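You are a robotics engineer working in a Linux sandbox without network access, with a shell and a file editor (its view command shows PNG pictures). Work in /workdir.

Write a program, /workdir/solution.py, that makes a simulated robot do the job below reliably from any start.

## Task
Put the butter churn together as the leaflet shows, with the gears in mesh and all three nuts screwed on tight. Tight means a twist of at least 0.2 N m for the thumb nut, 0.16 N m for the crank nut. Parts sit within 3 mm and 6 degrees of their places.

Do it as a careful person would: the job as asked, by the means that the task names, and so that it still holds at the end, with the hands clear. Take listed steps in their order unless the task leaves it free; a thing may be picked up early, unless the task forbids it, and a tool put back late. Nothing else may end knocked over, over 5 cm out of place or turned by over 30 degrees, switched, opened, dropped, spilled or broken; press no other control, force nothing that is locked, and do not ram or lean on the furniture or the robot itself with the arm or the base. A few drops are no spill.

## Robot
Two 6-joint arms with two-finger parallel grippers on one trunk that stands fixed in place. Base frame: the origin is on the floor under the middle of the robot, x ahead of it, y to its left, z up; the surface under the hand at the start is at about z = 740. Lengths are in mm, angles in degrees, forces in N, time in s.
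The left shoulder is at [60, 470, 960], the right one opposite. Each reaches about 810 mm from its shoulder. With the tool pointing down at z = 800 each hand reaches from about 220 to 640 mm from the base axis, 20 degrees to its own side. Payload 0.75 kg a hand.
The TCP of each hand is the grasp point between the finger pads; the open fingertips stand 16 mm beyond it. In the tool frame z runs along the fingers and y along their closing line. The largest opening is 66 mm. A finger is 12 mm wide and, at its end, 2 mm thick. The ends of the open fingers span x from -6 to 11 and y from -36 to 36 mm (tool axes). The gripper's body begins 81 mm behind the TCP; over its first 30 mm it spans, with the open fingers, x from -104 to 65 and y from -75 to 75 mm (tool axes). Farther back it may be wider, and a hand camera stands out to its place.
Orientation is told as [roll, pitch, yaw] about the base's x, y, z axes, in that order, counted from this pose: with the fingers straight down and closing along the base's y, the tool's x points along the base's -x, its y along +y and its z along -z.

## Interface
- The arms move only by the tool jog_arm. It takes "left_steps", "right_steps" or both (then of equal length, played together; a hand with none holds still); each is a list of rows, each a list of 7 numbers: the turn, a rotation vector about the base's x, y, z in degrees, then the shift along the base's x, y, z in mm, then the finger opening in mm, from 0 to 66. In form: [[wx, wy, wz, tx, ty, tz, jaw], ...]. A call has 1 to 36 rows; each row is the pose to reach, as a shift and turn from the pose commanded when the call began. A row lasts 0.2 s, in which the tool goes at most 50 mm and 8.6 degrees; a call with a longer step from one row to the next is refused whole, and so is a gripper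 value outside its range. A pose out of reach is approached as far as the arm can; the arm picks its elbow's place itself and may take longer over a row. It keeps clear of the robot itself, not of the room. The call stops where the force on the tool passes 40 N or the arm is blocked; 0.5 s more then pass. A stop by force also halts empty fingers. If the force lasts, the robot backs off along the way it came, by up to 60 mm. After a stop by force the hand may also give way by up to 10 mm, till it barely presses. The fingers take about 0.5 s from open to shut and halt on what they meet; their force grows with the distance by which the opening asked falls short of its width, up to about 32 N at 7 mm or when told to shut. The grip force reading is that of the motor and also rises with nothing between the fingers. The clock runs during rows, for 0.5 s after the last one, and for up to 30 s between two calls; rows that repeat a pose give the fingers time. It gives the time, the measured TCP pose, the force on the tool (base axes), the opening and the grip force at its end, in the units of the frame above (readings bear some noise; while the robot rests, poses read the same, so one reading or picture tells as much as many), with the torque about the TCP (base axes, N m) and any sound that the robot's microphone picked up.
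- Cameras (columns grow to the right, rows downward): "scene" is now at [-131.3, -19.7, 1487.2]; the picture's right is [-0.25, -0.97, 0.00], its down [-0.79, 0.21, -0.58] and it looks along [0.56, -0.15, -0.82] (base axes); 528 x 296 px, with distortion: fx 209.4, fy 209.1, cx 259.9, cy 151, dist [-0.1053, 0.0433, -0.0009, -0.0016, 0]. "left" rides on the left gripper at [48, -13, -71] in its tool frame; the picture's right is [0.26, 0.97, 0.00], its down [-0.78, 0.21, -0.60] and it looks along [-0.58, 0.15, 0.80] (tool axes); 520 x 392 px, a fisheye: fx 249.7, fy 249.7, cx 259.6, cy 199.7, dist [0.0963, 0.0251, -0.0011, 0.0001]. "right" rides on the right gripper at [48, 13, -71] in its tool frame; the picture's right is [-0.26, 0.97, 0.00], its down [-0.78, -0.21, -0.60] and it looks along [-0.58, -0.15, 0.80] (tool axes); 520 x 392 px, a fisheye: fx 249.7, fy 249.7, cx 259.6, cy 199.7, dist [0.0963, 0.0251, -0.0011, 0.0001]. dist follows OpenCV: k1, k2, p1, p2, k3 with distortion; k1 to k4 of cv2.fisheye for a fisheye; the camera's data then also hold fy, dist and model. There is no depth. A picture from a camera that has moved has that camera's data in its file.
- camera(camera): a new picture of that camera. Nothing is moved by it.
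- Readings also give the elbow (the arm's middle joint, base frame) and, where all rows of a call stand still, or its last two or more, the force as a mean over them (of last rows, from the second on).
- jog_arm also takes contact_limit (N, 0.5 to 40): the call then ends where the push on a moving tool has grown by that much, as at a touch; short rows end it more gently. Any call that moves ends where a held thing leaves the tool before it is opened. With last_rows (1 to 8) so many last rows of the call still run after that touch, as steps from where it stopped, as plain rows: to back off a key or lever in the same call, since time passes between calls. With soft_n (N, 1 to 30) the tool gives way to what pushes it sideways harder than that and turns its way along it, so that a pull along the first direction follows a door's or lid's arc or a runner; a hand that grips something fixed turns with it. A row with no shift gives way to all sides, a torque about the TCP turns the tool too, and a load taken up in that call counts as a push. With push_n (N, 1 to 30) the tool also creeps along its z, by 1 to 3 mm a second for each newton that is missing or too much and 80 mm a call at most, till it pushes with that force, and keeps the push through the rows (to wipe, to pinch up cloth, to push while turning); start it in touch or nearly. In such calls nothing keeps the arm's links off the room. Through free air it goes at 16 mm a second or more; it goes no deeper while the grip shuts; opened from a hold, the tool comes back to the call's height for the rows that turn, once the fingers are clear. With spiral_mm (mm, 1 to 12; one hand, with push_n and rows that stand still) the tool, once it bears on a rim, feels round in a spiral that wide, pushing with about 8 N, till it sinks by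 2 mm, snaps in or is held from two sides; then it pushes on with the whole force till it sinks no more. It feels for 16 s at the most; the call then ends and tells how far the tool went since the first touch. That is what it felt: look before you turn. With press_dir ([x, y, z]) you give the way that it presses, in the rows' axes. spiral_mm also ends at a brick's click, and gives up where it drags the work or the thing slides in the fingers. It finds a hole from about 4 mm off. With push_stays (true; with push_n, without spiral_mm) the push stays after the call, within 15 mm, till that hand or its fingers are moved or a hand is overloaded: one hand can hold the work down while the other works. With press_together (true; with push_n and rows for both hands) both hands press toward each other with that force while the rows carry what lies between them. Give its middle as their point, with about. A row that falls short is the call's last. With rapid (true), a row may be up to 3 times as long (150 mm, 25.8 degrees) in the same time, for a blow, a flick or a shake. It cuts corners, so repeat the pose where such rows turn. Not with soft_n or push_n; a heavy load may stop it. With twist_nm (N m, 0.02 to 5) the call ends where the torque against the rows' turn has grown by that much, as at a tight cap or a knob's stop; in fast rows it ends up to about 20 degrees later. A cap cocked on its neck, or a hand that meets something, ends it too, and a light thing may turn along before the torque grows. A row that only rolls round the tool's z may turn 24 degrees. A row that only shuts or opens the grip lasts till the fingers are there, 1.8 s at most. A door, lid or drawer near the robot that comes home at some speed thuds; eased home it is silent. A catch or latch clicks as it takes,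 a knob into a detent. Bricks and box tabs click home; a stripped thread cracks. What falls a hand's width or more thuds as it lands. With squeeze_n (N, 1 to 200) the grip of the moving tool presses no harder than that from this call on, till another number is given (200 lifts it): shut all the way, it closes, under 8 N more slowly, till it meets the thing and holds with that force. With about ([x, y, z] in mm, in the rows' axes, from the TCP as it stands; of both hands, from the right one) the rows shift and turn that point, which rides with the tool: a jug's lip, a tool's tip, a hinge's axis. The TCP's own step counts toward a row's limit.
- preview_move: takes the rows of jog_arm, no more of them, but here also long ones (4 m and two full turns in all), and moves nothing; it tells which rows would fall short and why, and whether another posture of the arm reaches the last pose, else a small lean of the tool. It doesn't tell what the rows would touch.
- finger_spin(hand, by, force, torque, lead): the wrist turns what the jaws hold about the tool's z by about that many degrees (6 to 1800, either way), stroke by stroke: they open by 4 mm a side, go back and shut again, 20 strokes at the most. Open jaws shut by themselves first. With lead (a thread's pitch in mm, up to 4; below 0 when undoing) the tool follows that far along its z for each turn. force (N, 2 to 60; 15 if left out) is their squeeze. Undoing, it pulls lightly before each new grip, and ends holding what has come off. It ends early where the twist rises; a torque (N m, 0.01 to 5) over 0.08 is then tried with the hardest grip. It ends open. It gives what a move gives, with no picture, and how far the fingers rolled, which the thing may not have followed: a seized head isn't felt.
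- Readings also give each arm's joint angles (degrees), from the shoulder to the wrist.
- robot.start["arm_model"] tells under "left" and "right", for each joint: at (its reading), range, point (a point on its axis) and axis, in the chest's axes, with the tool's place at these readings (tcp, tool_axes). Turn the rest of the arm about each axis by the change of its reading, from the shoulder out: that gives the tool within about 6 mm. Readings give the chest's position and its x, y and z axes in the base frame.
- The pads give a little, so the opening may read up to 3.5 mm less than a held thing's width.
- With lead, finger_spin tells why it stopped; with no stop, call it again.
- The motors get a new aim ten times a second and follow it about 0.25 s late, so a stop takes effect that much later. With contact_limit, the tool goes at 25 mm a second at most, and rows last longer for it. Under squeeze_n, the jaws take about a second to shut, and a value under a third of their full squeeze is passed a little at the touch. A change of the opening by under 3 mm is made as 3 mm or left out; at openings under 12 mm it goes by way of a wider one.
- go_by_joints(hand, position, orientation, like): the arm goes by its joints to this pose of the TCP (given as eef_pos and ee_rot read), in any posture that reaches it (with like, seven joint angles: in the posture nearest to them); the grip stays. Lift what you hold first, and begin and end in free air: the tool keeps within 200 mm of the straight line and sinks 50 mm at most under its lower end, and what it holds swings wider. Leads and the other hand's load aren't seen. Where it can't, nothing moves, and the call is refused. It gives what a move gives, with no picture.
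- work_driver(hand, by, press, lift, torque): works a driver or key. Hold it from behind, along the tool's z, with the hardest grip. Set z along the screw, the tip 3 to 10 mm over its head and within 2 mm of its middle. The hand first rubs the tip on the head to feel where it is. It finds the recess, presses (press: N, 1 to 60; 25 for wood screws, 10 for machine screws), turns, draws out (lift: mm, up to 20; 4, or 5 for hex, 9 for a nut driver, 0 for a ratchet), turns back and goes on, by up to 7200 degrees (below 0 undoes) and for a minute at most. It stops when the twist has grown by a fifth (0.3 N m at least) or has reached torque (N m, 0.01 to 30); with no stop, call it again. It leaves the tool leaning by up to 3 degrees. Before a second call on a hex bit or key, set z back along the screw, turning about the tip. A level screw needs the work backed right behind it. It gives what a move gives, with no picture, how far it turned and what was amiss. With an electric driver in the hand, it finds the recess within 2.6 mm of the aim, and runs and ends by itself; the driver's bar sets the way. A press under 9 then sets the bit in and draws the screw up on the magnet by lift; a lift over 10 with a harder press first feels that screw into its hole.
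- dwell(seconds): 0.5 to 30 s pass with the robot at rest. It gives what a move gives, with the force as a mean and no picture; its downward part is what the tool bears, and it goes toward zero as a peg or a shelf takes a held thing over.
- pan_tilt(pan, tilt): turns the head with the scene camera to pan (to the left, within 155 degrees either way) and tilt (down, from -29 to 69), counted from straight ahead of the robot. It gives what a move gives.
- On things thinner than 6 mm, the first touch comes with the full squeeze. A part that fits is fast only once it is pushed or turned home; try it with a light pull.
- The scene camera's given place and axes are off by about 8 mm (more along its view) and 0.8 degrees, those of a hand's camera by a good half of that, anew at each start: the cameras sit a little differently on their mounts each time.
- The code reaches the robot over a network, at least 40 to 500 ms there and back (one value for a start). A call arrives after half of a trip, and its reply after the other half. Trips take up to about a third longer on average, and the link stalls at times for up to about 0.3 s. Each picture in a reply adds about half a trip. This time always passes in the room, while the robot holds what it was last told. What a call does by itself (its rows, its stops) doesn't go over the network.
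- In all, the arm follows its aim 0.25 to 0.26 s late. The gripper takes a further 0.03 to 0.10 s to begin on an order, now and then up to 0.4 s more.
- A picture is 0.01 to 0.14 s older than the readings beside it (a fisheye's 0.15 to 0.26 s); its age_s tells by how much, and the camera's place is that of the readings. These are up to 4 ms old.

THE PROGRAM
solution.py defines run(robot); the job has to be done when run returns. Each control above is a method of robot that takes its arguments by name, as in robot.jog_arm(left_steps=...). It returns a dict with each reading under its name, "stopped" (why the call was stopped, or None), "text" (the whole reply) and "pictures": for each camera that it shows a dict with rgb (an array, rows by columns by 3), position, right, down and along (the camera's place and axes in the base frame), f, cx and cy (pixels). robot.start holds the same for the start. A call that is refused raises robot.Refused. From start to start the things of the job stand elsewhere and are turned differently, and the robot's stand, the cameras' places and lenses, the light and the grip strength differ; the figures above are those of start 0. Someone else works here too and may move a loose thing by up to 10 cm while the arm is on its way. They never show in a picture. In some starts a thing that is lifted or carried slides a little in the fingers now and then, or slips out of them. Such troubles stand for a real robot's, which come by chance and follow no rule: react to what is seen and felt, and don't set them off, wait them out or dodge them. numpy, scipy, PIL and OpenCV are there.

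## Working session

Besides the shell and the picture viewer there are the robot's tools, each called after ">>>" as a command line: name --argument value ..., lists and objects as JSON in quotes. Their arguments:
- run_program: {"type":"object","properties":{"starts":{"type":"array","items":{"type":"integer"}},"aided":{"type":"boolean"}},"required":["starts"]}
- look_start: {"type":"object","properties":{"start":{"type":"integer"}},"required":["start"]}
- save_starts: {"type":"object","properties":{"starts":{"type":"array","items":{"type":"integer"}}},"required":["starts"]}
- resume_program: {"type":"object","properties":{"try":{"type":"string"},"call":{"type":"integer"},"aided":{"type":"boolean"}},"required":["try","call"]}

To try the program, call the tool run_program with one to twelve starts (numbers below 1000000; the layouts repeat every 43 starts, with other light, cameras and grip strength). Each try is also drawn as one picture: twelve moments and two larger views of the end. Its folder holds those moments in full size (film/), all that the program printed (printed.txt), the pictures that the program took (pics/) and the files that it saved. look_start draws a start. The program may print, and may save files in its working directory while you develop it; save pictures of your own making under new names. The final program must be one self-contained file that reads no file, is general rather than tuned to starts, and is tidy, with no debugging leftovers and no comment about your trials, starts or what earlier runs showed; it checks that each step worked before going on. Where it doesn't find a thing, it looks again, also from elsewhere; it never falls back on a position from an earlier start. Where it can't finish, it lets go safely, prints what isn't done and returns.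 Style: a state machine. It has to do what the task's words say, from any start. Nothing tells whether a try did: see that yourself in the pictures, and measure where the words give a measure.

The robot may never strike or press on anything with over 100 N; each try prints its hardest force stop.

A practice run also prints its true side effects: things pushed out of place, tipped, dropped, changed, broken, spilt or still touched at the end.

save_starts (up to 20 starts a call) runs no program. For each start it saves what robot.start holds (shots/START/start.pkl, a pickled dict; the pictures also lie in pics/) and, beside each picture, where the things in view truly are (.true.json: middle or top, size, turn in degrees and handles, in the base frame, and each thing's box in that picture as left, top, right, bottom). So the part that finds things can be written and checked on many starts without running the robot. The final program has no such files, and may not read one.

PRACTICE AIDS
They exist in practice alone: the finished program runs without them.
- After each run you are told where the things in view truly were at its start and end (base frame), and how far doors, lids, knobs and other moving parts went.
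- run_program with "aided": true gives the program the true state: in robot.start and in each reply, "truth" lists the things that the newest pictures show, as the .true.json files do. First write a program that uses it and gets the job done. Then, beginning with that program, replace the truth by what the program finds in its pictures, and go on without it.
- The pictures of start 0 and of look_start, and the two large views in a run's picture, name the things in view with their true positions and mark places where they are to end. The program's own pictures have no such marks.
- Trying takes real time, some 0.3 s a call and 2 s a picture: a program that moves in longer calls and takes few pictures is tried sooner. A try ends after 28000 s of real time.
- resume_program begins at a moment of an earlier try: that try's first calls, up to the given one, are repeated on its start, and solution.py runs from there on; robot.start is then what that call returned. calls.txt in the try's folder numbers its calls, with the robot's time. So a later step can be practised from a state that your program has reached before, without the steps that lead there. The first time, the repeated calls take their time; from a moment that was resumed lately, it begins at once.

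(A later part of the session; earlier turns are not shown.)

```bash
cd /workdir; cat src/p6_hand.py
```

```text
# ---------------------------------------------------------------- a hand at work

CLEAR = 10.0
BACK_OFF = 70.0
LIFT = 40.0
SEATED = 3.0
STROKE = 158.0
FINGERTIP = 16.2
PAD_MIDDLE = 3.0
OVER_RIM = 10.0

Grasp = namedtuple('Grasp', 'cost thing grip tool')


def grasp_pose(thing, grip, yaw, lean):
    """The tool's pose in the axes of the thing that it pinches."""
    axes = turn((0, 0, yaw)) @ turn((0, -lean, 0)) @ DOWN
    slant = np.radians(abs(lean))
    point = np.r_[grip.at, grip.tip + (FINGERTIP - grip.pinch[2]) * np.cos(slant) + 5.5 * np.sin(slant)]
    return pose(turn((0, 0, yaw * thing.round)) @ point - axes @ grip.pinch, axes)


def variants(grip):
    """A grip, and its stand-ins for cramped places, each with what it costs to fall back on it."""
    yield 0, grip
    yield 1, grip._replace(opening=grip.width + 10)
    if grip.tip < OVER_RIM < grip.top - 4.5:
        yield 3, grip._replace(tip=OVER_RIM, opening=grip.width + 10)


class Hand(Arm):
    """An arm that knows the bench and handles its things."""

    def __init__(self, robot, side, bench):
        super().__init__(robot, side)
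        self.bench, self.sign = bench, np.sign(self.chain.shoulder[1])
        self.idle_twists, self.bad_spots = [-0.13], []

    # -- getting about

    def room(self, T, opening, without=None):
        """The hand's room from all things, and from the table but for the fingers' ends."""
        points, margins = hand_skin(round(opening))
        points = apply(T, points)
        return min((points[:, 2] - margins)[margins > 5].min() - TABLE, self.bench.gap(points, margins, without))

    def load_room(self, T):
        """The load's room, even if it slides down."""
        if self.cargo is None:
            return np.inf
        points = apply(raised(T @ self.cargo.held, -self.cargo.leeway), self.cargo.skin)
        return min(points[:, 2].min() - TABLE, self.bench.gap(points))

    def within_reach(self, T):
        """The pose, drawn toward the shoulder if need be."""
        out = self.chain.wrist(T) - self.chain.shoulder
        excess = norm(out[:2]) - np.sqrt(max(REACH ** 2 - out[2] ** 2, 0))
        return shifted(T, -max(excess, 0) * unit(out * (1, 1, 0)))

    def cleared(self, T):
        """The pose, raised till the hand and its load are well clear of all things."""
        for height in range(0, 300, 6):
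            U = self.within_reach(raised(T, height))
            if min(self.room(U, max(self.jaw, self.opening)), self.load_room(U)) >= CLEAR:
                break
        return U

    def go(self, goal):
        """Goes to a pose, over whatever is in the way."""
        if not self.sure:
            self.anchor()
        way = self.way(goal)
        lifts = maximum_filter1d([(self.cleared(T) - T)[2, 3] for T in way], 5)
        lifts = np.minimum(np.maximum.accumulate(lifts), np.maximum.accumulate(lifts[::-1])[::-1])
        path = [self.within_reach(raised(T, lift)) for T, lift in zip(way, lifts)]
        if lifts[0] > 0:
            self.travel(path[0], 20)
        self.follow([self.pose, *path[1:]], 35 if self.cargo is None else 25)
        if lifts[-1] > 0:
            self.travel(goal, 15)

    def park(self):
        place = np.array([330, self.sign * 380, 1010.0])
        if norm(self.pose[:3, 3] - place) > 25:
            self.jaw = OPEN
            self.go(pose(place, self.axes(place, 0, -self.sign * 20)))
        self.sure = False

    def view(self, place, distance, lean=0, roll=0, gauge=False):
        """A picture with this place in the part of it that the fingers leave free."""
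        offset = np.array([48, 0, -71]) + distance * np.array([-0.31, 0, 0.95])
        for lean in range(lean, 46):
            axes = self.axes(place, lean, roll)
            T = pose(place - axes @ offset, axes)
            if self.stretch(T) < REACH - 8:
                break
        self.jaw = OPEN
        self.go(self.cleared(T))
        return self.snap(gauge)

    def strain(self, poses, grip, without=None, roll=0.0):
        """How awkward it is to shut or open at the first pose and pass the others: infinite where that is not possible."""
        trunk = min(map(self.trunk_room, poses))
        if max(map(self.stretch, poses)) > REACH - 2 or trunk < 0:
            return np.inf
        shutting = min(self.room(poses[0], opening, without) for opening in (grip.width + 2, (grip.width + grip.opening) / 2))
        if shutting < -2:
            return np.inf
        room, joints = min(shutting + 4, *(self.room(T, grip.opening, without) for T in poses)), self.joints_for(poses[0])
        low, high = self.chain.limits.T
        if room < -2 or joints[4] < 15 or (joints < low + 8).any() or (joints > high - 8).any():
            return np.inf
        points = apply(poses[0], hand_skin(round(grip.opening))[0])
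        beyond = (points[:, 0] - 0.58 * (points[:, 2] - TABLE)).max() - 645
        wrist = abs(joints[5] - roll) / 60 + max(35 - joints[4], 0) / 10 + max(abs(joints[3]) - 90, 0) / 10
        return wrist + 0.8 * max(6 - room, 0) + np.clip(beyond / 15, 0, 2) + max(45 - trunk, 0) / 15

    # -- taking

    def best_grasp(self, thing, usual):
        if not fallen(thing.pose):
            heading = bearing(thing.pose[:3, 3] - self.chain.shoulder) - yaw_of(thing.pose)
            ways = list(itertools.product(range(usual.lean, 45, 3), usual.yaws or heading + np.arange(-150, 151, 15)))
        else:
            upward = bearing(thing.pose[2, :3])
            leans, skews = (range(120, 152, 4), range(0, 360, 15)) if headlong(thing.pose) else (range(12, 140, 4), (0, 15, -15))
            ways = [(side * lean, upward + 90 * (1 + side) + skew) for lean in leans for side in (1, -1) for skew in skews]
        best = Grasp(np.inf, thing, usual, None)
        for (extra, grip), (lean, yaw) in itertools.product(variants(usual), ways):
            cost = extra + abs(abs(lean) - grip.lean) / (5 if fallen(thing.pose) else 10) + 3 * (lean != 0 and not any(grip.pinch[:2]))
            if cost < best.cost:
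                tool = grasp_pose(thing, grip, yaw, lean)
                T = thing.pose @ tool
                cost += 2 * sum(abs(U[:3, 1] @ T[:3, 1]) > 0.75 for U in thing.missed_at(thing.pose))
                cost += self.strain([T, backed(T, BACK_OFF / 2), backed(T, BACK_OFF), raised(T, LIFT)], grip, thing)
                best = min(best, Grasp(cost, thing, grip, tool), key=lambda grasp: grasp.cost)
        return best

    def reach_for(self, grasp):
        """Brings the open fingers around a thing, looking twice on the way."""
        thing, self.jaw = grasp.thing, grasp.grip.opening
        self.go(backed(thing.pose @ grasp.tool, BACK_OFF))
        for doubt, distance, pace in ((RESTING, 28, 20), (KNOWN, 5, 10)):
            fit = self.bench.measure_loose(self.snap(), thing, thing.pose, doubt)
            swung = tilt_of(inv(thing.pose) @ fit.seen) > 25
            thing.pose = fit.seen if fit.good else thing.pose
            if swung or not fit.good:
                thing.sure = False
                raise Trouble(f'the {thing.name} is not where it was')
            self.travel(backed(thing.pose @ grasp.tool, distance), pace)
        self.settle(thing.pose @ grasp.tool, grasp.grip.pinch, (0.7, 0.8, 1.1))

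    def clasp(self, name, width, leeway=2.8):
        if abs(self.grip(0) - width) > leeway:
            raise Trouble(f'the fingers closed to {self.opening:.0f} mm, not on the {name}')

    def pick_up(self, grasp):
        part, grip = grasp.thing, grasp.grip
        self.reach_for(grasp)
        if self.grip(0) > grip.width + 2.8 and not fallen(part.pose):
            self.grip(grip.opening)
            self.settle(raised(part.pose @ grasp.tool, 2.5), grip.pinch, (1, 0.8, 1.5))
        self.clasp(part.name, grip.width, grip.width / 2 if fallen(part.pose) else 2.8)
        held = inv(self.pose) @ part.pose
        part.held = part.grasped = shifted(held, (0, -apply(held @ grasp.tool, part.grip.pinch)[1], 0))
        self.cargo, part.score = part, 0.0
        self.travel(raised(self.pose, LIFT), 12)
        self.check_hold(self.snap(), first=True)

    def check_hold(self, picture, first=False):
        """Sees how the load lies in the fingers. It may have slid or swung; a nut, once lifted, can only slide straight down."""
        part = self.cargo

        def measure(drop, slack):
            held = shifted(part.grasped, -drop * part.grasped[:3, 2])
            lever = carry_over(inv(held))
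            play = (1.5 * slack, 1, 1.5 * slack, 1.5, 2.5 * (1 if part.thread else slack), 2.5)
            if part.thread and not first:
                play = (0.3, 0.3, slack, 0.3, 0.3, 0.3)
            doubt = lever @ spread(*play, about=part.grip.pinch) @ lever.T
            return self.bench.measure(picture, part, picture.tool @ held, doubt, VIEW_DOUBT / 100, first)
        fit, slid = measure(0, 1), False
        if not 0 < 0.9 * part.score < fit.score:
            for other in (measure(drop, 3) for drop in np.arange(0, part.leeway, 7)):
                if other.score > (1.0 if slid else 1.08) * fit.score and part.could_hang(inv(picture.tool) @ other.seen):
                    fit, slid = other, True
        if fit.score > 0.55 * part.score:
            part.held, part.score = inv(picture.tool) @ fit.seen, fit.score
            part.grasped = part.held if slid or first else part.grasped
        part.pose = picture.tool @ part.held

    def release(self, opening):
        """Lets go and draws the fingers back."""
        if self.cargo is not None:
            self.cargo.pose, self.cargo.held, self.cargo = self.pose @ self.cargo.held, None, None
        self.relax()
        self.grip(opening)
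        self.travel(self.within_reach(backed(self.pose, 55)), 15)

    # -- putting down

    def holding(self, T):
        """The tool's pose that holds the load at T."""
        return T @ inv(self.cargo.held)

    def gap_to(self, T):
        """The shift and turn that would bring the load to T."""
        return self.miss(self.holding(T), self.cargo.held[:3, 3])

    def lie_on(self, spot, yaw, tilt):
        """The load's pose on a spot of the table, tipped toward the side that lets the hand stand steeper."""
        part = self.cargo
        axes = turn((0, 0, yaw)) @ turn(tilt * unit(np.cross(UP, part.held[2, :3]) + 1e-9))
        points = part.skin @ axes.T
        return pose((*(spot - points[:, :2].mean(0) * (tilt > 60)), self.bench.floor(spot) - points[:, 2].min()), axes)

    def free_spot(self, taker, lane):
        """A pose for the load that leaves room around it and that the taker reaches with ease: upright, if that can be."""
        part, bench, best = self.cargo, self.bench, (18.0, None)
        now = self.pose[:2, 3]
        tilts = [(0, 0), (1, 8), (2, 16), (3.5, 22)] + [(4, 33), (4.5, 44), (5.5, 54)] * part.squat
        tilts += [(9 + step, rest + 8 * step) for rest in part.rests[:1] for step in range(3)]
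        spots = sorted(np.mgrid[240:500:20, -380:390:20].reshape(2, -1).T, key=lambda spot: norm(spot - now))
        for spot, (extra, tilt), yaw in itertools.product(spots, tilts, range(0, 360, 30)):
            cost = extra + norm(spot - now) / 100 + 3 * sum(norm(spot - bad) < 60 for bad in self.bad_spots)
            if cost < best[0]:
                T = self.lie_on(spot, yaw, tilt)
                cost += 2 * abs(T[:2, 2] @ unit(spot - taker.chain.shoulder[:2])) * (tilt > 60)
                easy = taker.stretch(pose(T[:3, 3] + (part.grip.tip + 90) * UP, taker.axes(T[:3, 3], part.grip.lean))) < REACH - 25
                if cost < best[0] and easy and bench.gap(apply(T, part.skin)) > 25 and not bench.hinders(part, T, lane, 12):
                    cost += self.strain([self.holding(raised(T, height)) for height in (0, LIFT)], part.grip)
                    best = min(best, (cost, T), key=lambda choice: choice[0])
        if best[1] is None:
            raise Trouble(f'there is no room to put the {part.name} down')
        return best[1]

    def set_down(self, T):
        part = self.cargo
        self.bad_spots.append(T[:2, 3])
        self.go(self.holding(raised(T, 25)))
        self.check_hold(self.snap())
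        self.travel(self.holding(raised(T, 6)), 10)
        self.bad_spots.pop()
        for _ in range(4):
            before = self.gap_to(T)[2]
            self.dip((0, 0, min(before, 0) - 3), part.held[:3, 3])
            if self.gap_to(T)[2] < before + 1:
                break
        self.release(max(part.grip.opening, self.opening + 16))
        if tilt_of(T) < 60:
            part.pose = self.bench.rested(part, upright(*part.pose[:3, 3], yaw_of(part.pose)))

    # -- putting on

    def see_churn(self, picture, guide):
        """Brings the churn's place up to date by one of its parts, if that shows. A glimpse of the frame can only refine it."""
        guide = self.bench.named[guide]
        expected = upright(*guide.pose[:2, 3], TABLE + guide.place[2], yaw_of(guide.pose))
        for doubt in (KNOWN, RESTING):
            fit = self.bench.measure(picture, guide, expected, doubt)
            if guide is self.bench.frame and fit.share < 0.3:
                fit = self.bench.measure(picture, guide, expected, STEADY)
            if fit.good:
                self.bench.move_churn(fit.seen @ inv(guide.local))
                return True
        return False

    def watch(self):
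        picture = self.snap()
        self.check_hold(picture)
        return self.see_churn(picture, self.cargo.seat.guide)

    def best_seat(self):
        """The load's pose in the frame that this hand reaches most easily, or None if it is held badly for that."""
        part = self.cargo
        lean = tilt_of(pose(axes=DOWN) @ part.held)
        if part.thread and (lean > 4.5 or norm(part.held[:2, 3]) > 2.0) or part.seat.period and lean > 45:
            return None
        seats = self.bench.seats(part)
        strains = [self.strain([self.holding(raised(self.bench.frame.pose @ seat, height)) for height in (0, part.seat.entry + 30)],
                               part.grip, roll=-110 if part.thread else 0) for seat in seats]
        return seats[np.argmin(strains)] if min(strains) < np.inf else None

    def hover(self, seat):
        """Brings the load to just above where it meets its seat; where it hides the churn, the camera looks from the side."""
        part, frame = self.cargo, self.bench.frame

        def above(height):
            return self.holding(raised(frame.pose @ seat, part.seat.entry + height))
        door = self.holding(shifted(frame.pose @ seat, frame.pose[:3, :3] @ part.seat.door)) if part.seat.door else above(24)
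        for aside in (0, 100, -100):
            self.go(self.cleared(self.within_reach(door @ pose((0, aside, 0)))))
            if self.watch():
                break
        else:
            frame.sure = False
            raise Trouble('the churn is not where it was')
        if aside:
            self.go(self.cleared(door))
        top = above(20 if part.seat.door else (self.pose - above(0))[2, 3])
        self.travel(top, 15)
        self.settle(top, part.held[:3, 3], (1.5, 3, 1.5), 3)
        self.watch()
        self.travel(above(10), 15)
        self.settle(above(6), part.held[:3, 3], (1.2, 2.5, 1.2), 4)
        self.watch()

    def feel_about(self, seat, attempt):
        """Lifts the load off what it has met, and comes down a little to one side."""
        if attempt % 3 == 0:
            self.watch()
        gap = self.gap_to(self.bench.frame.pose @ seat)
        aside = turn((0, 0, 137.5 * attempt)) @ (0.7 * np.sqrt(max(attempt - 2, 0)), 0, 0)
        period = self.cargo.seat.period
        twist = gap[5] + (0, 0, 3, -3, 6, -6)[attempt % 6] * (0.2 if period == 360 else 1) if period else 0
        self.peck(0.8 * (gap[:3] + aside) * (1, 1, 0), self.cargo.held[:3, 3], -twist * self.chain.sense)

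    def lower(self, seat):
        """Feels the load onto what it goes on, and down till it sits."""
        part, attempts = self.cargo, 0
        aim = height = -self.gap_to(self.bench.frame.pose @ seat)[2]
        while height > SEATED or (height < aim + 1.5 and height > -SEATED):
            gap = self.gap_to(self.bench.frame.pose @ seat)
            if height > aim + 3.5:
                if part.seat.entry > 15 and height < min(SEATED + attempts / 2, 5.5):
                    break
                if attempts == 18:
                    raise Trouble(f'the {part.name} stays {height:.0f} mm above its seat')
                self.feel_about(seat, attempts)
                attempts += 1
            elif 14 < height < part.seat.entry - 2:
                aim = max(height - 14, 6)
                centre = self.gap_to(self.bench.frame.pose @ pose(part.place, seat[:3, :3]))[:2]
                self.slide(shifted(self.pose, np.r_[0.5 * (centre - np.clip(centre, -1.5, 1.5)), aim - height]))
            else:
                aim = min(max(height - 12, -4), part.seat.entry - 6, height - 3)
                self.dip(np.r_[gap[:2] * (height > part.seat.entry), aim - height], part.held[:3, 3])
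            height = -self.gap_to(self.bench.frame.pose @ seat)[2]

    # -- screwing

    def start_thread(self, seat):
        """Stands the nut on its stud and gives it a first turn, in which it has to stay there."""
        nut = self.cargo

        def off_stud():
            self.watch()
            return self.gap_to(raised(self.bench.frame.pose @ seat, nut.seat.entry))[:3]
        self.dip(self.gap_to(raised(self.bench.frame.pose @ seat, nut.seat.entry - 5))[:3], nut.held[:3, 3])
        for attempt in range(7):
            gap = off_stud()
            if norm(gap[:2]) < 1.2 + 0.1 * attempt and abs(gap[2]) < SEATED:
                break
            self.peck(0.8 * gap * (1, 1, 0), nut.held[:3, 3])
        if norm(gap[:2]) > 3.5 or abs(gap[2]) > 2 * SEATED or tilt_of(self.pose @ pose(axes=DOWN)) > 8:
            raise Trouble(f'the {nut.name} does not stand straight on its stud')
        before, angle = self.pose, self.joints[5]
        stopped = self.roll(STROKE - angle, 12, twist_nm=0.15)['stopped']
        nut.turned = self.joints[5] - angle
        drawn_down = (before - self.pose)[2, 3] > 0.45 * PITCH * nut.turned / 360
        if stopped or norm(off_stud()[:2]) > (3.2 if drawn_down else 1.8):
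            self.roll(-nut.turned, 16)
            raise Trouble(f'the thread of the {nut.name} did not take')
        self.bench.mount(nut, self.pose @ nut.held)
        nut.held, self.cargo = None, None

    def around(self, nut, height=0.0):
        """The tool's pose, rolled as it is now, that pinches a nut on its stud."""
        height += nut.still_to_go + nut.grip.tip + 1 + FINGERTIP
        return nut.pose @ upright(0, 0, height, yaw_of(inv(nut.pose) @ self.pose @ pose(axes=DOWN))) @ pose(axes=DOWN)

    def check_around(self, nut, leeway):
        if norm(self.miss(self.around(nut), nut.grip.pinch)[:2]) > leeway:
            raise Trouble(f'the fingers do not stay around the {nut.name}')

    def regrip(self, nut, firmly=False):
        """Opens, rolls back well above the bridge and shuts again. A firm grip lies deeper, with the nut in the middle of the pads."""
        self.relax()
        self.grip(nut.grip.opening - 4)
        self.settle(self.around(nut, 4), nut.grip.pinch, (2, 2.5, 3))
        self.check_around(nut, 5)
        self.roll(-STROKE - self.joints[5], 23)
        self.check_around(nut, 10)
        self.settle(self.around(nut) @ pose((-PAD_MIDDLE * firmly, 0, 2 * firmly)), nut.grip.pinch, (1, 1.5, 1.5))
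        self.clasp(nut.name, nut.grip.width)

    def run_down(self, nut):
        """Turns a nut stroke by stroke till it is nearly down, and notes the twist that the wrist reads meanwhile."""
        while nut.turned < nut.thread.turn - 60:
            if self.joints[5] > STROKE - 25 or self.jaw > 0:
                self.regrip(nut)
            angle = self.joints[5]
            self.roll(min(STROKE - 12 - angle, nut.thread.turn - 50 - nut.turned), 16, twist_nm=0.15)
            nut.turned += self.joints[5] - angle
            if self.reply['stopped']:
                break
            self.idle_twists.append(self.twist)

    def wrench(self, nut):
        """Turns on in small steps till the nut is tight or the fingers slide over its knurl; gives the greatest twist."""
        self.regrip(nut, firmly=True)
        most, borne = 0.0, 0
        while most < nut.thread.twist and borne < 70 and self.joints[5] < STROKE - 12 and self.opening > nut.grip.width - 2:
            step = 2.5 if most > 0.1 else 6
            self.roll(step, axis=PAD_MIDDLE)
            most = max(most, np.median(self.idle_twists) - self.twist)
            borne += step * (most > 0.1)
            nut.turned += step
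        return most

    def tighten(self, nut):
        for _ in range(3):
            self.run_down(nut)
            twist = self.wrench(nut)
            if twist > nut.thread.needed + 0.02:
                break
        self.release(nut.grip.opening - 4)
        if twist < nut.thread.needed:
            raise Trouble(f'the {nut.name} is not tight yet')
```

```bash
cd /workdir; cat src/p4_arm.py
```

```text
# ---------------------------------------------------------------- arms

JOINTS = [0, 1, 3, 4, 5, 6]
FINE = [1, 3, 4]
PLAY = np.array([0.22, 0.6, 0.5, 0.15, 0.18, 0.35])
DROOP = np.array([0.0, 0.00127, 0.0015, 0.0, 0.0, 0.0])
REACH = 588.0
OPEN = 66.0
BULGES = [(0, 75, -96), (0, -75, -96), (-104, 0, -110), (65, 0, -80), (0, 0, -200)]
TRUNK_FRONT, TRUNK_TOP = 155.0, 860.0


class Trouble(Exception):
    """A step did not work."""


def eased(count):
    """Shares of a way, row by row, that begin and end gently."""
    shares = np.arange(1, count + 1) / count
    return shares - 0.2 * np.sin(2 * np.pi * shares) / (2 * np.pi)


class Chain:
    """An arm's kinematics."""

    def __init__(self, model, chest):
        self.rest = np.array(model['at'])[JOINTS]
        self.limits = np.array(model['range'])[JOINTS]
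        self.points = np.array(model['point'])[JOINTS] + chest
        self.axes = unit(np.array(model['axis'])[JOINTS])
        self.tool = pose(np.array(model['tcp']) + chest, Rotation.from_matrix(np.array(model['tool_axes']).T).as_matrix())
        self.shoulder, self.sense = self.points[1], np.sign(self.axes[0, 2])
        self.hand = norm(self.tool[:3, 3] - self.points[4])

    def forward(self, joints):
        """The tool's pose, and a point and the direction of each joint's axis."""
        T, points, axes = np.eye(4), np.zeros((6, 3)), np.zeros((6, 3))
        for k, angle in enumerate(joints - self.rest):
            points[k], axes[k] = apply(T, self.points[k]), T[:3, :3] @ self.axes[k]
            R = turn(self.axes[k] * angle)
            T = T @ pose(self.points[k] - R @ self.points[k], R)
        return T @ self.tool, points, axes

    def slopes(self, joints, point=(0, 0, 0)):
        """The tool's pose, and how a point of the tool shifts and turns with each joint."""
        T, points, axes = self.forward(joints)
        return T, np.r_[np.radians(np.cross(axes, apply(T, point) - points)).T, axes.T]

    def load(self, joints):
        """The moment of the arm's own weight about each joint, in units of the hand's weight."""
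        T, points, axes = self.forward(joints)
        masses = [(1, 0.6, (points[1] + points[2]) / 2), (2, 0.6, points[3]), (5, 1.0, (points[4] + T[:3, 3]) / 2)]
        return sum(-mass * np.cross(axes, place - points)[:, 2] * (np.arange(6) <= link) for link, mass, place in masses)

    def wrist(self, T):
        return T[:3, 3] - self.hand * T[:3, 2]

    def inverse(self, goal, joints=None):
        if joints is None:
            heading = bearing(self.wrist(goal) - self.shoulder)
            joints = np.array([self.sense * heading, 30, 80, 0, 60, self.sense * wrap(heading - yaw_of(goal @ pose(axes=DOWN)))])
        for _ in range(30):
            T, J = self.slopes(joints)
            error = np.r_[goal[:3, 3] - T[:3, 3], turn_of(goal[:3, :3] @ T[:3, :3].T)]
            if np.abs(error).max() < 2e-3:
                break
            step = np.linalg.solve(J.T @ J + 1e-5 * np.eye(6), J.T @ error)
            joints = joints + step / max(1, np.abs(step).max() / 20)
        return joints


class Arm:
    """One arm with its camera. Poses are true ones: the readings put right by the calibration."""

    def __init__(self, robot, side):
        self.robot, self.side, start = robot, side, robot.start
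        self.chain = Chain(start['arm_model'][side], np.array(start['chest position']))
        self.errors = np.zeros(8)
        self.take(start)
        self.aimed, self.sure, self.trail, self.jaw = self.joints, False, np.zeros(6), OPEN
        self.told_mount = inv(self.chain.forward(self.joints)[0]) @ Picture(start['pictures'][side]).told
        self.mount, self.mount_support, self.cargo = self.told_mount, 0.0, None

    def take(self, reply):
        self.reply = reply
        read = {name: reply[f'{self.side}_{name}'] for name in ('eef_pos', 'ee_rot', 'joint angles', 'opening', 'ft_force')}
        axes = Rotation.from_euler('xyz', read['ee_rot'], degrees=True).as_matrix() @ DOWN
        self.joints = self.chain.inverse(pose(read['eef_pos'], axes), np.array(read['joint angles'])[JOINTS])
        self.opening, self.force = read['opening'], np.array(read['ft_force'])
        self.twist = float(axes[:, 2] @ reply[self.side + '_ft_torque'])

    def bent(self, joints, errors=None):
        """The links' true angles at these readings: each has an offset, and two give under the arm's weight."""
        errors = self.errors if errors is None else errors
        return joints + errors[:6] + np.r_[0, errors[6:], 0, 0, 0] * (self.chain.load(joints) - (0, 800, 350, 0, 0, 0)) / 1000

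    @property
    def pose(self):
        return self.chain.forward(self.bent(self.joints))[0]

    def joints_for(self, goal, near=None):
        angles = self.chain.inverse(goal, None if near is None else near + self.errors[:6])
        return 2 * angles - self.errors[:6] - self.bent(angles - self.errors[:6])

    def stretch(self, goal):
        return norm(self.chain.wrist(goal) - self.chain.shoulder)

    @staticmethod
    def trunk_room(goal):
        """How far the wrist and the gripper's body stay ahead of the robot's trunk, or above it."""
        x, _, z = apply(goal, BULGES).T
        return (x + 1.5 * np.maximum(z - TRUNK_TOP, 0)).min() - TRUNK_FRONT

    def axes(self, place, lean=0.0, roll=0.0):
        """Fingers down and leaning away from the shoulder; without roll the camera is on the shoulder's side."""
        heading = bearing(np.asarray(place) - self.chain.shoulder)
        return turn((0, 0, heading)) @ turn((0, -lean, 0)) @ turn((0, 0, roll)) @ DOWN

    # -- motion

    @property
    def slack(self):
        """How far each joint's aim lies beyond the one that would just hold it."""
        return self.aimed - self.aim(self.joints, 0)

    def aim(self, joints, slack):
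        """The angles to command, so that the soft joints come to rest at these readings."""
        return joints - DROOP * self.chain.load(joints) - self.trail + slack

    def rows_for(self, aims):
        origin = self.chain.forward(self.aimed)[0]
        poses = [self.chain.forward(aim)[0] for aim in aims]
        return [[*map(float, turn_of(T[:3, :3] @ origin[:3, :3].T)), *map(float, (T - origin)[:3, 3]), self.jaw] for T in poses]

    @staticmethod
    def taken_up(slack, change):
        """The slack that each joint needs to make its change; the shoulder may need more to lift the arm."""
        way = np.sign(change)
        most = PLAY * np.where(way * (0, 1, 0, 0, 0, 0) < 0, 2.5, 1.35)
        return np.where(way == 0, slack, way * np.clip(way * slack, PLAY, most))

    @property
    def dropped(self):
        return self.cargo is not None and self.opening < 0.6 * self.cargo.grip.width

    def account(self, reply, aim):
        self.take(reply)
        if 'out of reach' in reply['text'] or 'would meet the robot' in reply['text']:
            reply['stopped'] = reply['stopped'] or 'out of reach'
        self.aimed = self.joints if reply['stopped'] else aim
        self.sure &= not reply['stopped']
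        if self.dropped:
            raise Trouble(f'the {self.cargo.name} slipped out of the {self.side} hand')
        return reply

    def anchor(self):
        """In free air: commands a whole pose, so that the aim is known exactly."""
        aim = self.aim(self.joints, 0)
        T = self.chain.forward(aim)[0]
        angles = Rotation.from_matrix(T[:3, :3] @ DOWN).as_euler('xyz', degrees=True)
        self.sure = True
        self.account(self.robot.go_by_joints(hand=self.side, position=T[:3, 3].tolist(), orientation=angles.tolist()), aim)

    def way(self, goal):
        """Poses along the straight way to a goal, turning the way round that the last joint allows."""
        start, end = self.pose, self.joints_for(goal)
        swing = goal[:3, :3] @ start[:3, :3].T
        expected = self.chain.sense * (end[0] - self.joints[0] - wrap(end[5]) + self.joints[5])
        yaw = expected + wrap(yaw_of(swing) - expected)
        tilt = turn_of(turn((0, 0, -yaw)) @ swing)
        count = int(max(norm((goal - start)[:3, 3]), 3 * abs(yaw), 3 * norm(tilt)) / 20) + 2
        return [pose(start[:3, 3] + share * (goal - start)[:3, 3], turn((0, 0, share * yaw)) @ turn(share * tilt) @ start[:3, :3])
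                for share in np.linspace(0, 1, count)]

    def course(self, poses, places):
        """Joint readings and slacks at these fractional places along a list of poses."""
        path, slacks, joints, slack = [], [], self.joints, self.slack
        for place in places:
            k = min(int(place), len(poses) - 2)
            before, joints = joints, self.joints_for(between(poses[k], poses[k + 1], place - k), joints)
            way = np.sign(joints - before) * (np.abs(joints - before) > 0.05)
            slack = np.where(way == 0, slack, way * PLAY)
            path.append(joints)
            slacks.append(slack)
        return np.array(path), np.array(slacks)

    def play(self, path, slacks, hold=1):
        aims = [self.aim(joints, slack) for joints, slack in zip(path, slacks)]
        reply = self.account(self.robot.jog_arm(**{self.side + '_steps': self.rows_for(aims + aims[-1:] * hold)}), aims[-1])
        if reply['stopped']:
            raise Trouble(f'the {self.side} arm was stopped: {reply["stopped"]}')

    def follow(self, poses, pace):
        """Goes along poses through free air, and learns how the joints trail their aims."""
        if max(map(self.stretch, poses[1:])) > max(REACH + 10, self.stretch(poses[0])):
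            raise Trouble(f'the {self.side} hand cannot reach {np.round(poses[-1][:3, 3])}')
        steps = [step_of(inv(A) @ B) for A, B in zip(poses, poses[1:])]
        lengths = np.cumsum([0] + [max(norm(step[:3]), 5 * norm(step[3:]), 1e-3) for step in steps])
        legs = int(lengths[-1] / (27 * pace)) + 1
        for leg in range(legs):
            shares = (leg + eased(int(1.2 * lengths[-1] / legs / pace + 1.5))) / legs
            before = self.joints
            path, slacks = self.course(poses, np.interp(shares * lengths[-1], lengths, np.arange(len(poses))))
            self.play(path, slacks, hold=2)
            slack, moved = self.slack, np.abs(self.joints - before) > 1.5
            self.trail += np.where(moved, 0.5 * (slacks[-1] - slack), np.clip(slack, -1.35 * PLAY, 1.35 * PLAY) - slack)

    def travel(self, goal, pace=25.0):
        self.follow(self.way(goal), pace)

    def slide(self, goal):
        """A short straight move while the tool may be touching something."""
        self.play(*self.course([self.pose, goal], eased(int(norm((goal - self.pose)[:3, 3]) / 5) + 2)))

    def miss(self, goal, point):
        T = self.pose
        return np.r_[apply(goal, point) - apply(T, point), turn_of(goal[:3, :3] @ T[:3, :3].T)]

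    def settle(self, goal, point=(0, 0, 0), within=(0.8, 1.5, 1.2), tries=8):
        """Creeps to a pose till a point of the tool is within (sideways, up or down, degrees) of its place."""
        rested = np.zeros(6, bool)
        for attempt in range(tries):
            error = self.miss(goal, point)
            roll = error[3:] @ self.pose[:3, 2]
            within = np.multiply(within, 1.15 if attempt > 2 else 1)
            if norm(error[3:] - roll * self.pose[:3, 2]) > within[2] * (1 + (attempt > 1)) or norm(error[:2]) > 3 + within[0]:
                change = self.joints_for(goal, self.joints) - self.joints
            elif abs(error[2]) > within[1] or norm(error[:2]) > within[0] or abs(roll) > within[2]:
                change = self.change_for(error[:3], point) + np.r_[np.zeros(5), roll * self.chain.sense]
                change *= (1, abs(error[2]) > within[1], 1, 1, 1, abs(roll) > within[2] / 2)
            else:
                return True
            moving = np.abs(change) > 0.1
            slack = np.where(moving, self.taken_up(self.slack, change), self.slack * rested)
            self.shift(change * moving, slack)
            rested = ~moving
        return False

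    def shift(self, change, slack):
        """A small move of the joints, which ends with this slack."""
        count = int(np.abs(change + slack - self.slack).sum() / 4) + 1
        shares = np.arange(1, count + 1)[:, None] / count
        self.play(self.joints + shares * change, self.slack + shares * (slack - self.slack))

    def relax(self):
        """Stops pressing on whatever the hand touches."""
        self.shift(np.zeros(6), np.zeros(6))

    def change_for(self, shift, point):
        """Changes of the shoulder and wrist joints that shift a point of the tool."""
        change = np.zeros(6)
        change[FINE] = np.linalg.solve(self.chain.slopes(self.bent(self.joints), point)[1][:3, FINE], shift)
        return change

    def dip(self, shift, point):
        """Lowers a point of the tool from the shoulder, steering it with the wrist."""
        change = self.change_for(shift, point)
        slack = self.taken_up(self.slack, change * (np.abs(change) > 0.1))
        shares = np.linspace(0, 1, 6)[1:, None] ** np.array([1, 1, 1, 0.01, 0.01, 1])
        self.play(self.joints + shares * change, self.slack + shares * (slack - self.slack))

    def peck(self, shift, point, roll=0.0, lift=3.4):
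        """Lifts off from the shoulder, and comes down again with the aim shifted."""
        change = self.change_for(shift, point) + np.r_[np.zeros(5), roll]
        path = [self.joints + share * change - np.r_[0, height * lift, 0, 0, 0, 0]
                for share, height in zip((0, 0, 0.5) + (1,) * 7, (0.5, 1, 1, 1, 1, 0.8, 0.6, 0.4, 0.2, 0))]
        self.play(path, [self.slack] * len(path))

    def roll(self, angle, pace=20.0, axis=0.0, **options):
        """Turns the tool clockwise as seen from behind, about its own axis or one that lies so far along its x."""
        T, count = self.chain.forward(self.aimed)[0], int(np.ceil(abs(angle) / pace))
        angles = np.linspace(0, angle, count + 1)[1:]
        poses = [T @ upright(axis, 0, 0, part) @ pose((-axis, 0, 0)) for part in angles]
        rows = [[*map(float, T[:3, 2] * part), *map(float, (U - T)[:3, 3]), self.jaw] for part, U in zip(angles, poses)]
        aim = self.chain.inverse(poses[-1], self.aimed + np.r_[np.zeros(5), angle * self.chain.sense])
        return self.account(self.robot.jog_arm(**{self.side + '_steps': rows + rows[-1:]}, **options), aim)

    def grip(self, opening):
        self.jaw = float(np.clip(opening, 0, OPEN))
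        self.play([self.joints], [self.slack], hold=2)
        return self.opening

    # -- camera

    def snap(self, gauge=False):
        picture = Picture(self.robot.camera(camera=self.side)['pictures'][self.side])
        if gauge:
            self.gauge_mount(picture)
        picture.mask(finger_shape(round(self.opening, 1)), inv(self.mount))
        picture.joints, picture.tool = self.joints, self.pose
        picture.camera = picture.tool @ self.mount
        return picture

    def gauge_mount(self, picture):
        """Finds how the camera sits on the hand, from the clearest outline of the fingers so far."""
        fingers, told = finger_shape(round(self.opening, 1)), inv(self.told_mount)
        doubt = carry_over(self.told_mount) @ spread(3.5, 3.5, 5, 0.25, 0.25, 0.25) @ carry_over(self.told_mount).T
        for start in (hunt(picture, fingers, None, told, doubt, tries=300)[0], inv(self.mount)):
            fit = Fit(picture, fingers, start, told, doubt, contour=True)
            if fit.support > self.mount_support:
                self.mount, self.mount_support = inv(fit.pose), fit.support


ARM_DOUBT = spread(0.6, 0.6, 0.6, 0.15, 0.15, 0.15)


def calibrate(arms, sightings, marks):
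    """Finds the arms' joint errors and the frame's places that best explain all sightings of the frame.

    A sighting is (arm, joints, fit, index of the frame's place); a mark is (x, y, yaw) of such a place.
    """
    deviation = np.r_[np.tile([3.0] * 6 + [1.0] * 2, len(arms)), np.tile([200.0, 200, 60], len(marks))]
    expected = np.r_[np.zeros(8 * len(arms)), np.ravel(marks)]
    state = np.r_[np.ravel([arm.errors for arm in arms]), np.ravel(marks)]
    for _ in range(6):
        weights, pull = np.diag(deviation ** -2), (expected - state) / deviation ** 2
        for arm, joints, fit, mark in sightings:
            index = np.r_[8 * arms.index(arm) + np.arange(8), 8 * len(arms) + 3 * mark + np.arange(3)]

            def misfit(values):
                camera = arm.chain.forward(arm.bent(joints, values[:8]))[0] @ arm.mount
                return step_of(inv(camera @ fit.pose) @ upright(values[8], values[9], TABLE, values[10]))
            error = misfit(state[index])
            J = np.array([misfit(state[index] + step) - error for step in 0.01 * np.eye(11)]).T / 0.01
            lever = carry_over(inv(fit.pose))
            trust = np.linalg.inv(np.linalg.inv(fit.weights + 1e-4 * np.eye(6)) + lever @ ARM_DOUBT @ lever.T)
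            fit.misfit = float(error @ trust @ error)
            trust = trust / np.sqrt(1 + fit.misfit / 20)
            weights[np.ix_(index, index)] += J.T @ trust @ J
            pull[index] -= J.T @ trust @ error
        state = state + np.linalg.solve(weights, pull)
    for k, arm in enumerate(arms):
        arm.errors = state[8 * k:8 * k + 8]
    return state[8 * len(arms):].reshape(-1, 3)
```

```bash
cd /workdir; cat src/p1_geo.py; cat dev/mk.py; cat dev/x_slip.py
```

```text
import functools
import itertools
from collections import Counter, namedtuple

import cv2
import numpy as np
from scipy.ndimage import maximum_filter1d
from scipy.spatial.transform import Rotation

UP = np.array([0.0, 0.0, 1.0])
DOWN = np.diag([-1.0, 1.0, -1.0])


# ---------------------------------------------------------------- poses

def turn(vector):
    """Rotation matrix of a rotation vector in degrees."""
    return cv2.Rodrigues(np.radians(np.asarray(vector, float)))[0]


def turn_of(matrix):
    return Rotation.from_matrix(matrix).as_rotvec(degrees=True)


def pose(place=(0, 0, 0), axes=None):
    T = np.eye(4)
    T[:3, 3] = place
    if axes is not None:
        T[:3, :3] = axes
    return T


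def upright(x, y, z, yaw=0.0):
    return pose((x, y, z), turn((0, 0, yaw)))


def nudge(step):
    """Small pose from three shifts and three turns."""
    return pose(step[:3], turn(step[3:]))


def step_of(T):
    return np.r_[T[:3, 3], turn_of(T[:3, :3])]


def inv(T):
    return pose(-T[:3, :3].T @ T[:3, 3], T[:3, :3].T)


def apply(T, points):
    return np.asarray(points, float) @ T[:3, :3].T + T[:3, 3]


def carry_over(T):
    """Matrix that restates a small step, given in the axes of T, in the outer axes."""
    R = T[:3, :3]
    return np.block([[R, np.radians(np.cross(T[:3, 3], R.T).T)], [np.zeros((3, 3)), R]])


def spread(*deviations, about=(0, 0, 0)):
    """Covariance of a step, from its deviations in shift and in turn about a point."""
    lever = carry_over(pose(about))
    return lever @ np.diag(np.square(np.array(deviations, float))) @ lever.T


def shifted(T, shift):
    return pose(T[:3, 3] + np.asarray(shift, float), T[:3, :3])


def raised(T, height):
    return shifted(T, height * UP)


def backed(T, distance):
    return T @ pose((0, 0, -distance))


def between(A, B, share):
    swing = turn_of(B[:3, :3] @ A[:3, :3].T)
    return pose(A[:3, 3] + share * (B - A)[:3, 3], turn(share * swing) @ A[:3, :3])


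def apart(A, B):
    """Level distance between two poses."""
    return norm((A - B)[:2, 3])


def unit(v):
    return v / np.linalg.norm(v, axis=-1, keepdims=True)


def norm(v):
    return float(np.linalg.norm(v))


def wrap(angle, period=360.0):
    return (angle + period / 2) % period - period / 2


def yaw_of(T):
    return float(np.degrees(np.arctan2(T[1, 0] - T[0, 1], T[0, 0] + T[1, 1])))


def tilt_of(T):
    return float(np.degrees(np.arccos(np.clip(T[2, 2], -1, 1))))


def bearing(v):
    return float(np.degrees(np.arctan2(v[1], v[0])))


# ---------------------------------------------------------------- shapes

class Solid:
    """Convex body between a lower and an upper outline, perhaps with a hole."""

    def __init__(self, low, high, circle=None, hole=None, tag='', smooth=False):
        self.low, self.high, self.circle = np.asarray(low, float), np.asarray(high, float), circle
        self.hole, self.tag, self.smooth = hole, tag, smooth or circle is not None
        along = np.roll(self.low, -1, 0) - self.low
        sides = unit(np.cross(along, self.high - self.low))
        self.normals = np.vstack([sides, UP, -UP])
        self.offsets = np.r_[(sides * self.low).sum(1), self.high[0, 2], -self.low[0, 2]]

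    def distance(self, points):
        """Roughly how far each point lies outside the body."""
        if self.circle is None:
            outside = (points @ self.normals.T - self.offsets).max(1)
        else:
            x, y, r0, r1 = self.circle
            z0, z1, z = self.low[0, 2], self.high[0, 2], points[:, 2]
            wall = np.hypot(points[:, 0] - x, points[:, 1] - y) - np.interp(z, (z0, z1), (r0, r1))
            outside = np.maximum(wall, np.maximum(z0 - z, z - z1))
        return outside if self.hole is None else np.maximum(outside, -self.hole.distance(points))

    def skin(self, spacing):
        """Points all over the body's sides."""
        levels = np.linspace(0, 1, int(np.ceil((self.high - self.low)[0, 2] / spacing)) + 1)
        rings = [self.low + level * (self.high - self.low) for level in levels]
        if self.circle is not None:
            return np.vstack([ring[::3] for ring in rings])
        return np.vstack([np.linspace(p, q, int(norm(q - p) / spacing) + 1, endpoint=False)
                          for ring in rings for p, q in zip(ring, np.roll(ring, -1, 0))])

    def span(self, points, rays, margin):
        """The stretch of each ray that lies in the body, shrunk by the margin."""
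        rate = rays @ self.normals.T
        rate[np.abs(rate) < 1e-9] = 1e-9
        t = (self.offsets - margin - points @ self.normals.T) / rate
        return np.maximum(np.where(rate < 0, t, -1e9).max(1), 0), np.where(rate > 0, t, 1e9).min(1)

    def hides(self, points, rays, lengths, margin):
        a, b = self.span(points, rays, margin)
        b = np.minimum(b, lengths)
        depth = b - a
        if self.hole is not None:
            c, d = self.hole.span(points, rays, -margin - 0.1)
            depth = depth - np.maximum(np.minimum(b, d) - np.maximum(a, c), 0)
        return depth > 0.01

    def rim(self, upper, spacing):
        """Points along one outline, with their directions."""
        ring = self.high if upper else self.low
        if self.circle is not None:
            x, y, r = self.circle[0], self.circle[1], self.circle[3 if upper else 2]
            a = np.linspace(0, 2 * np.pi, max(16, int(2 * np.pi * r / spacing + 0.37)), endpoint=False)
            return (np.c_[x + r * np.cos(a), y + r * np.sin(a), np.full(len(a), ring[0, 2])],
                    np.c_[-np.sin(a), np.cos(a), 0 * a])
        parts = [segment(p, q, spacing) for p, q in zip(ring, np.roll(ring, -1, 0))]
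        return np.vstack([p for p, _ in parts]), np.vstack([d for _, d in parts])

    def flanks(self, eye, spacing):
        """Points on the upright edges, or on the contour of a round body."""
        if self.circle is not None:
            x, y, r0, r1 = self.circle
            z0, z1 = self.low[0, 2], self.high[0, 2]
            d = np.hypot(eye[0] - x, eye[1] - y)
            c = (r0 + (r1 - r0) * (eye[2] - z0) / (z1 - z0)) / max(d, 1e-6)
            pairs = []
            for sign in (1, -1) if abs(c) < 1 else ():
                a = np.arctan2(eye[1] - y, eye[0] - x) + sign * np.arccos(c)
                pairs.append([np.array([x + r * np.cos(a), y + r * np.sin(a), z]) for r, z in ((r0, z0), (r1, z1))])
        else:
            facing = self.normals[:-2] @ eye > self.offsets[:-2]
            keep = facing != np.roll(facing, 1) if self.smooth else facing | np.roll(facing, 1)
            pairs = list(zip(self.low[keep], self.high[keep]))
        parts = [segment(p, q, spacing) for p, q in pairs]
        empty = [np.zeros((0, 3))]
        return np.vstack([p for p, _ in parts] + empty), np.vstack([d for _, d in parts] + empty)


def segment(p, q, spacing):
    count = max(1, int(norm(q - p) / spacing + 0.37))
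    t = (np.arange(count)[:, None] + 0.5) / count
    return p + t * (q - p), np.tile(unit(q - p), (count, 1))


def cylinder(r, z0, z1, at=(0, 0), top=None, **more):
    top = r if top is None else top
    a = np.linspace(0, 2 * np.pi, 24 if r < 20 else 64, endpoint=False)
    low, high = (np.c_[at[0] + k * np.cos(a), at[1] + k * np.sin(a), np.full(len(a), z)] for k, z in ((r, z0), (top, z1)))
    return Solid(low, high, circle=(at[0], at[1], r, top), **more)


def prism(outline, z0, z1, top=None, **more):
    top = outline if top is None else top
    return Solid(np.c_[outline, np.full(len(outline), z0)], np.c_[top, np.full(len(outline), z1)], **more)


def square(side):
    return side / 2 * np.array([[1.0, 1], [-1, 1], [-1, -1], [1, -1]])


def bar(p, q, width):
    p, q = np.asarray(p, float), np.asarray(q, float)
    side = unit(np.array([p[1] - q[1], q[0] - p[0]])) * width / 2
    return np.array([p - side, q - side, q + side, p + side])


def rounded(length, width, radius):
    a = np.linspace(0, np.pi / 2, 7)
    return np.vstack([(square(2)[k] * (length / 2 - radius, width / 2 - radius))
                      + radius * np.c_[np.cos(a + k * np.pi / 2), np.sin(a + k * np.pi / 2)] for k in range(4)])


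def tooth(angle, root, tip, root_width, tip_width):
    outline = np.array([[root, -root_width / 2], [tip, -tip_width / 2], [tip, tip_width / 2], [root, root_width / 2]])
    return outline @ turn((0, 0, angle))[:2, :2].T


class Shape:
    """A union of solids and its edges. Faint edges don't show in pictures; bare solids lack the thing's colour."""

    def __init__(self, solids, spacing=1.5, clear=False, faint=(), bare=(), lines=()):
        self.solids, self.spacing, self.clear, self.faint, self.bare = solids, spacing, clear, faint, bare
        points, directions, tags = [], [], []
        for solid in solids:
            for body, name in ((solid, solid.tag), (solid.hole, solid.tag + ' hole')):
                for upper in (True, False) if body is not None else ():
                    p, d = body.rim(upper, spacing * (2 if np.ptp(body.low[:, 0]) > 80 else 1))
                    out = np.cross(d, UP)
                    filled = sum(self.distance(p + a * out + b * UP) < 0 for a in (0.12, -0.12) for b in (0.12, -0.12))
                    crease = filled % 2 == 1
                    points.append(p[crease])
                    directions.append(d[crease])
                    tags += [name + (' top' if upper else ' foot')] * int(crease.sum())
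        for radius, height in lines:
            p, d = cylinder(radius, 0, height).rim(True, 2 * spacing)
            points.append(p)
            directions.append(d)
            tags += ['line'] * len(p)
        self.points, self.directions, self.tags = np.vstack(points), np.vstack(directions), np.array(tags)
        radii = np.hypot(*self.points[:, :2].T)
        self.radius, self.height = radii.max(), self.points[:, 2].max()
        self.waist = self.points[radii > 0.99 * self.radius, 2].mean()
        self.heart = self.points[self.painted(self.tags)].mean(0)

    def painted(self, tags):
        return np.array([tag.split()[0] not in self.bare for tag in tags], bool)

    def distance(self, points):
        return np.min([solid.distance(points) for solid in self.solids], 0)

    def skin(self, spacing):
        return np.vstack([solid.skin(spacing) for solid in self.solids])

    def hides(self, points, eye, margin=0.15):
        hidden = np.zeros(len(points), bool)
        if not self.clear:
            lengths = np.linalg.norm(eye - points, axis=1)
            rays = (eye - points) / lengths[:, None]
            for solid in self.solids:
                hidden |= solid.hides(points, rays, lengths, margin)
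        return hidden

    def edges(self, eye):
        flanks = [solid.flanks(eye, self.spacing) for solid in self.solids]
        tags = [solid.tag + ' side' for solid, (p, _) in zip(self.solids, flanks) for _ in p]
        tags = np.r_[self.tags, np.array(tags, str)]
        keep = ~np.isin(tags, self.faint)
        return (np.vstack([self.points] + [p for p, _ in flanks])[keep],
                np.vstack([self.directions] + [d for _, d in flanks])[keep], tags[keep])
# usage: mk.py final | mk.py dev [stop-expression] [run:call[:state]]
import sys, glob, pickle, base64, zlib, numpy as np
s='\n\n'.join(open(f).read() for f in sorted(glob.glob('/workdir/src/p[1-9]*.py')))
if sys.argv[1]=='dev':
    res=''; stop=sys.argv[2] if len(sys.argv)>2 else ''
    if len(sys.argv)>3:
        run,n,*st=sys.argv[3].split(':'); L=pickle.load(open(f'/workdir/runs/{run}/log.pkl','rb'))
        n,state,part,blob=[x for x in L['states'] if x[0]==int(n) and (not st or x[1]==st[0])][0]
        res=base64.b64encode(zlib.compress(pickle.dumps(dict(start=L['start'],n=n,state=state,blob=blob)))).decode(); print('resume',run,'at call',n,state,part)
    s+=f'\nEXTRA_STATES=[]\nRESUME={res!r}\nSTOP={"(lambda job, state: "+stop+")" if stop else None}\n'+open('/workdir/dev/hooks.py').read()+open('/workdir/dev/hooks2.py').read()
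import os
if os.environ.get('EXP'): s+=open(os.environ['EXP']).read()
compile(s,'solution.py','exec'); open('/workdir/solution.py','w').write(s); print(len(s.split('\n')),'lines')

VICTIMS = {}
_hover = Hand.hover
def _hover2(self, seat):
    part = self.cargo
    if 'rnd' not in VICTIMS:
        rnd = VICTIMS['rnd'] = np.random.default_rng(int(abs(self.errors.sum()) * 1e6))
        names = [p.name for p in self.bench.parts[1:]]
        VICTIMS['names'] = list(rnd.choice(names, 3, replace=False, p=np.array([2, 2, 1.5, .5, .5, 1, 1.5, 1.5, 2]) / 12.5))
    if part.name in VICTIMS['names']:
        VICTIMS['names'].remove(part.name); f = VICTIMS['rnd'].uniform(0.05, 1.0)
        door = self.cleared(self.holding(raised(self.bench.frame.pose @ seat, part.seat.entry + 24)))
        way = self.way(door); self.go(self.cleared(way[int(f * (len(way) - 1))]))
        at = self.pose @ part.held
        self.cargo = None; self.grip(self.opening + 14); self.robot.dwell(seconds=1.5); self.cargo = part
        print('INJECT', part.name, 'f %.2f' % f, brief(at)); self.grip(0)
        raise Trouble('injected but still held')
    return _hover(self, seat)
Hand.hover = _hover2
```

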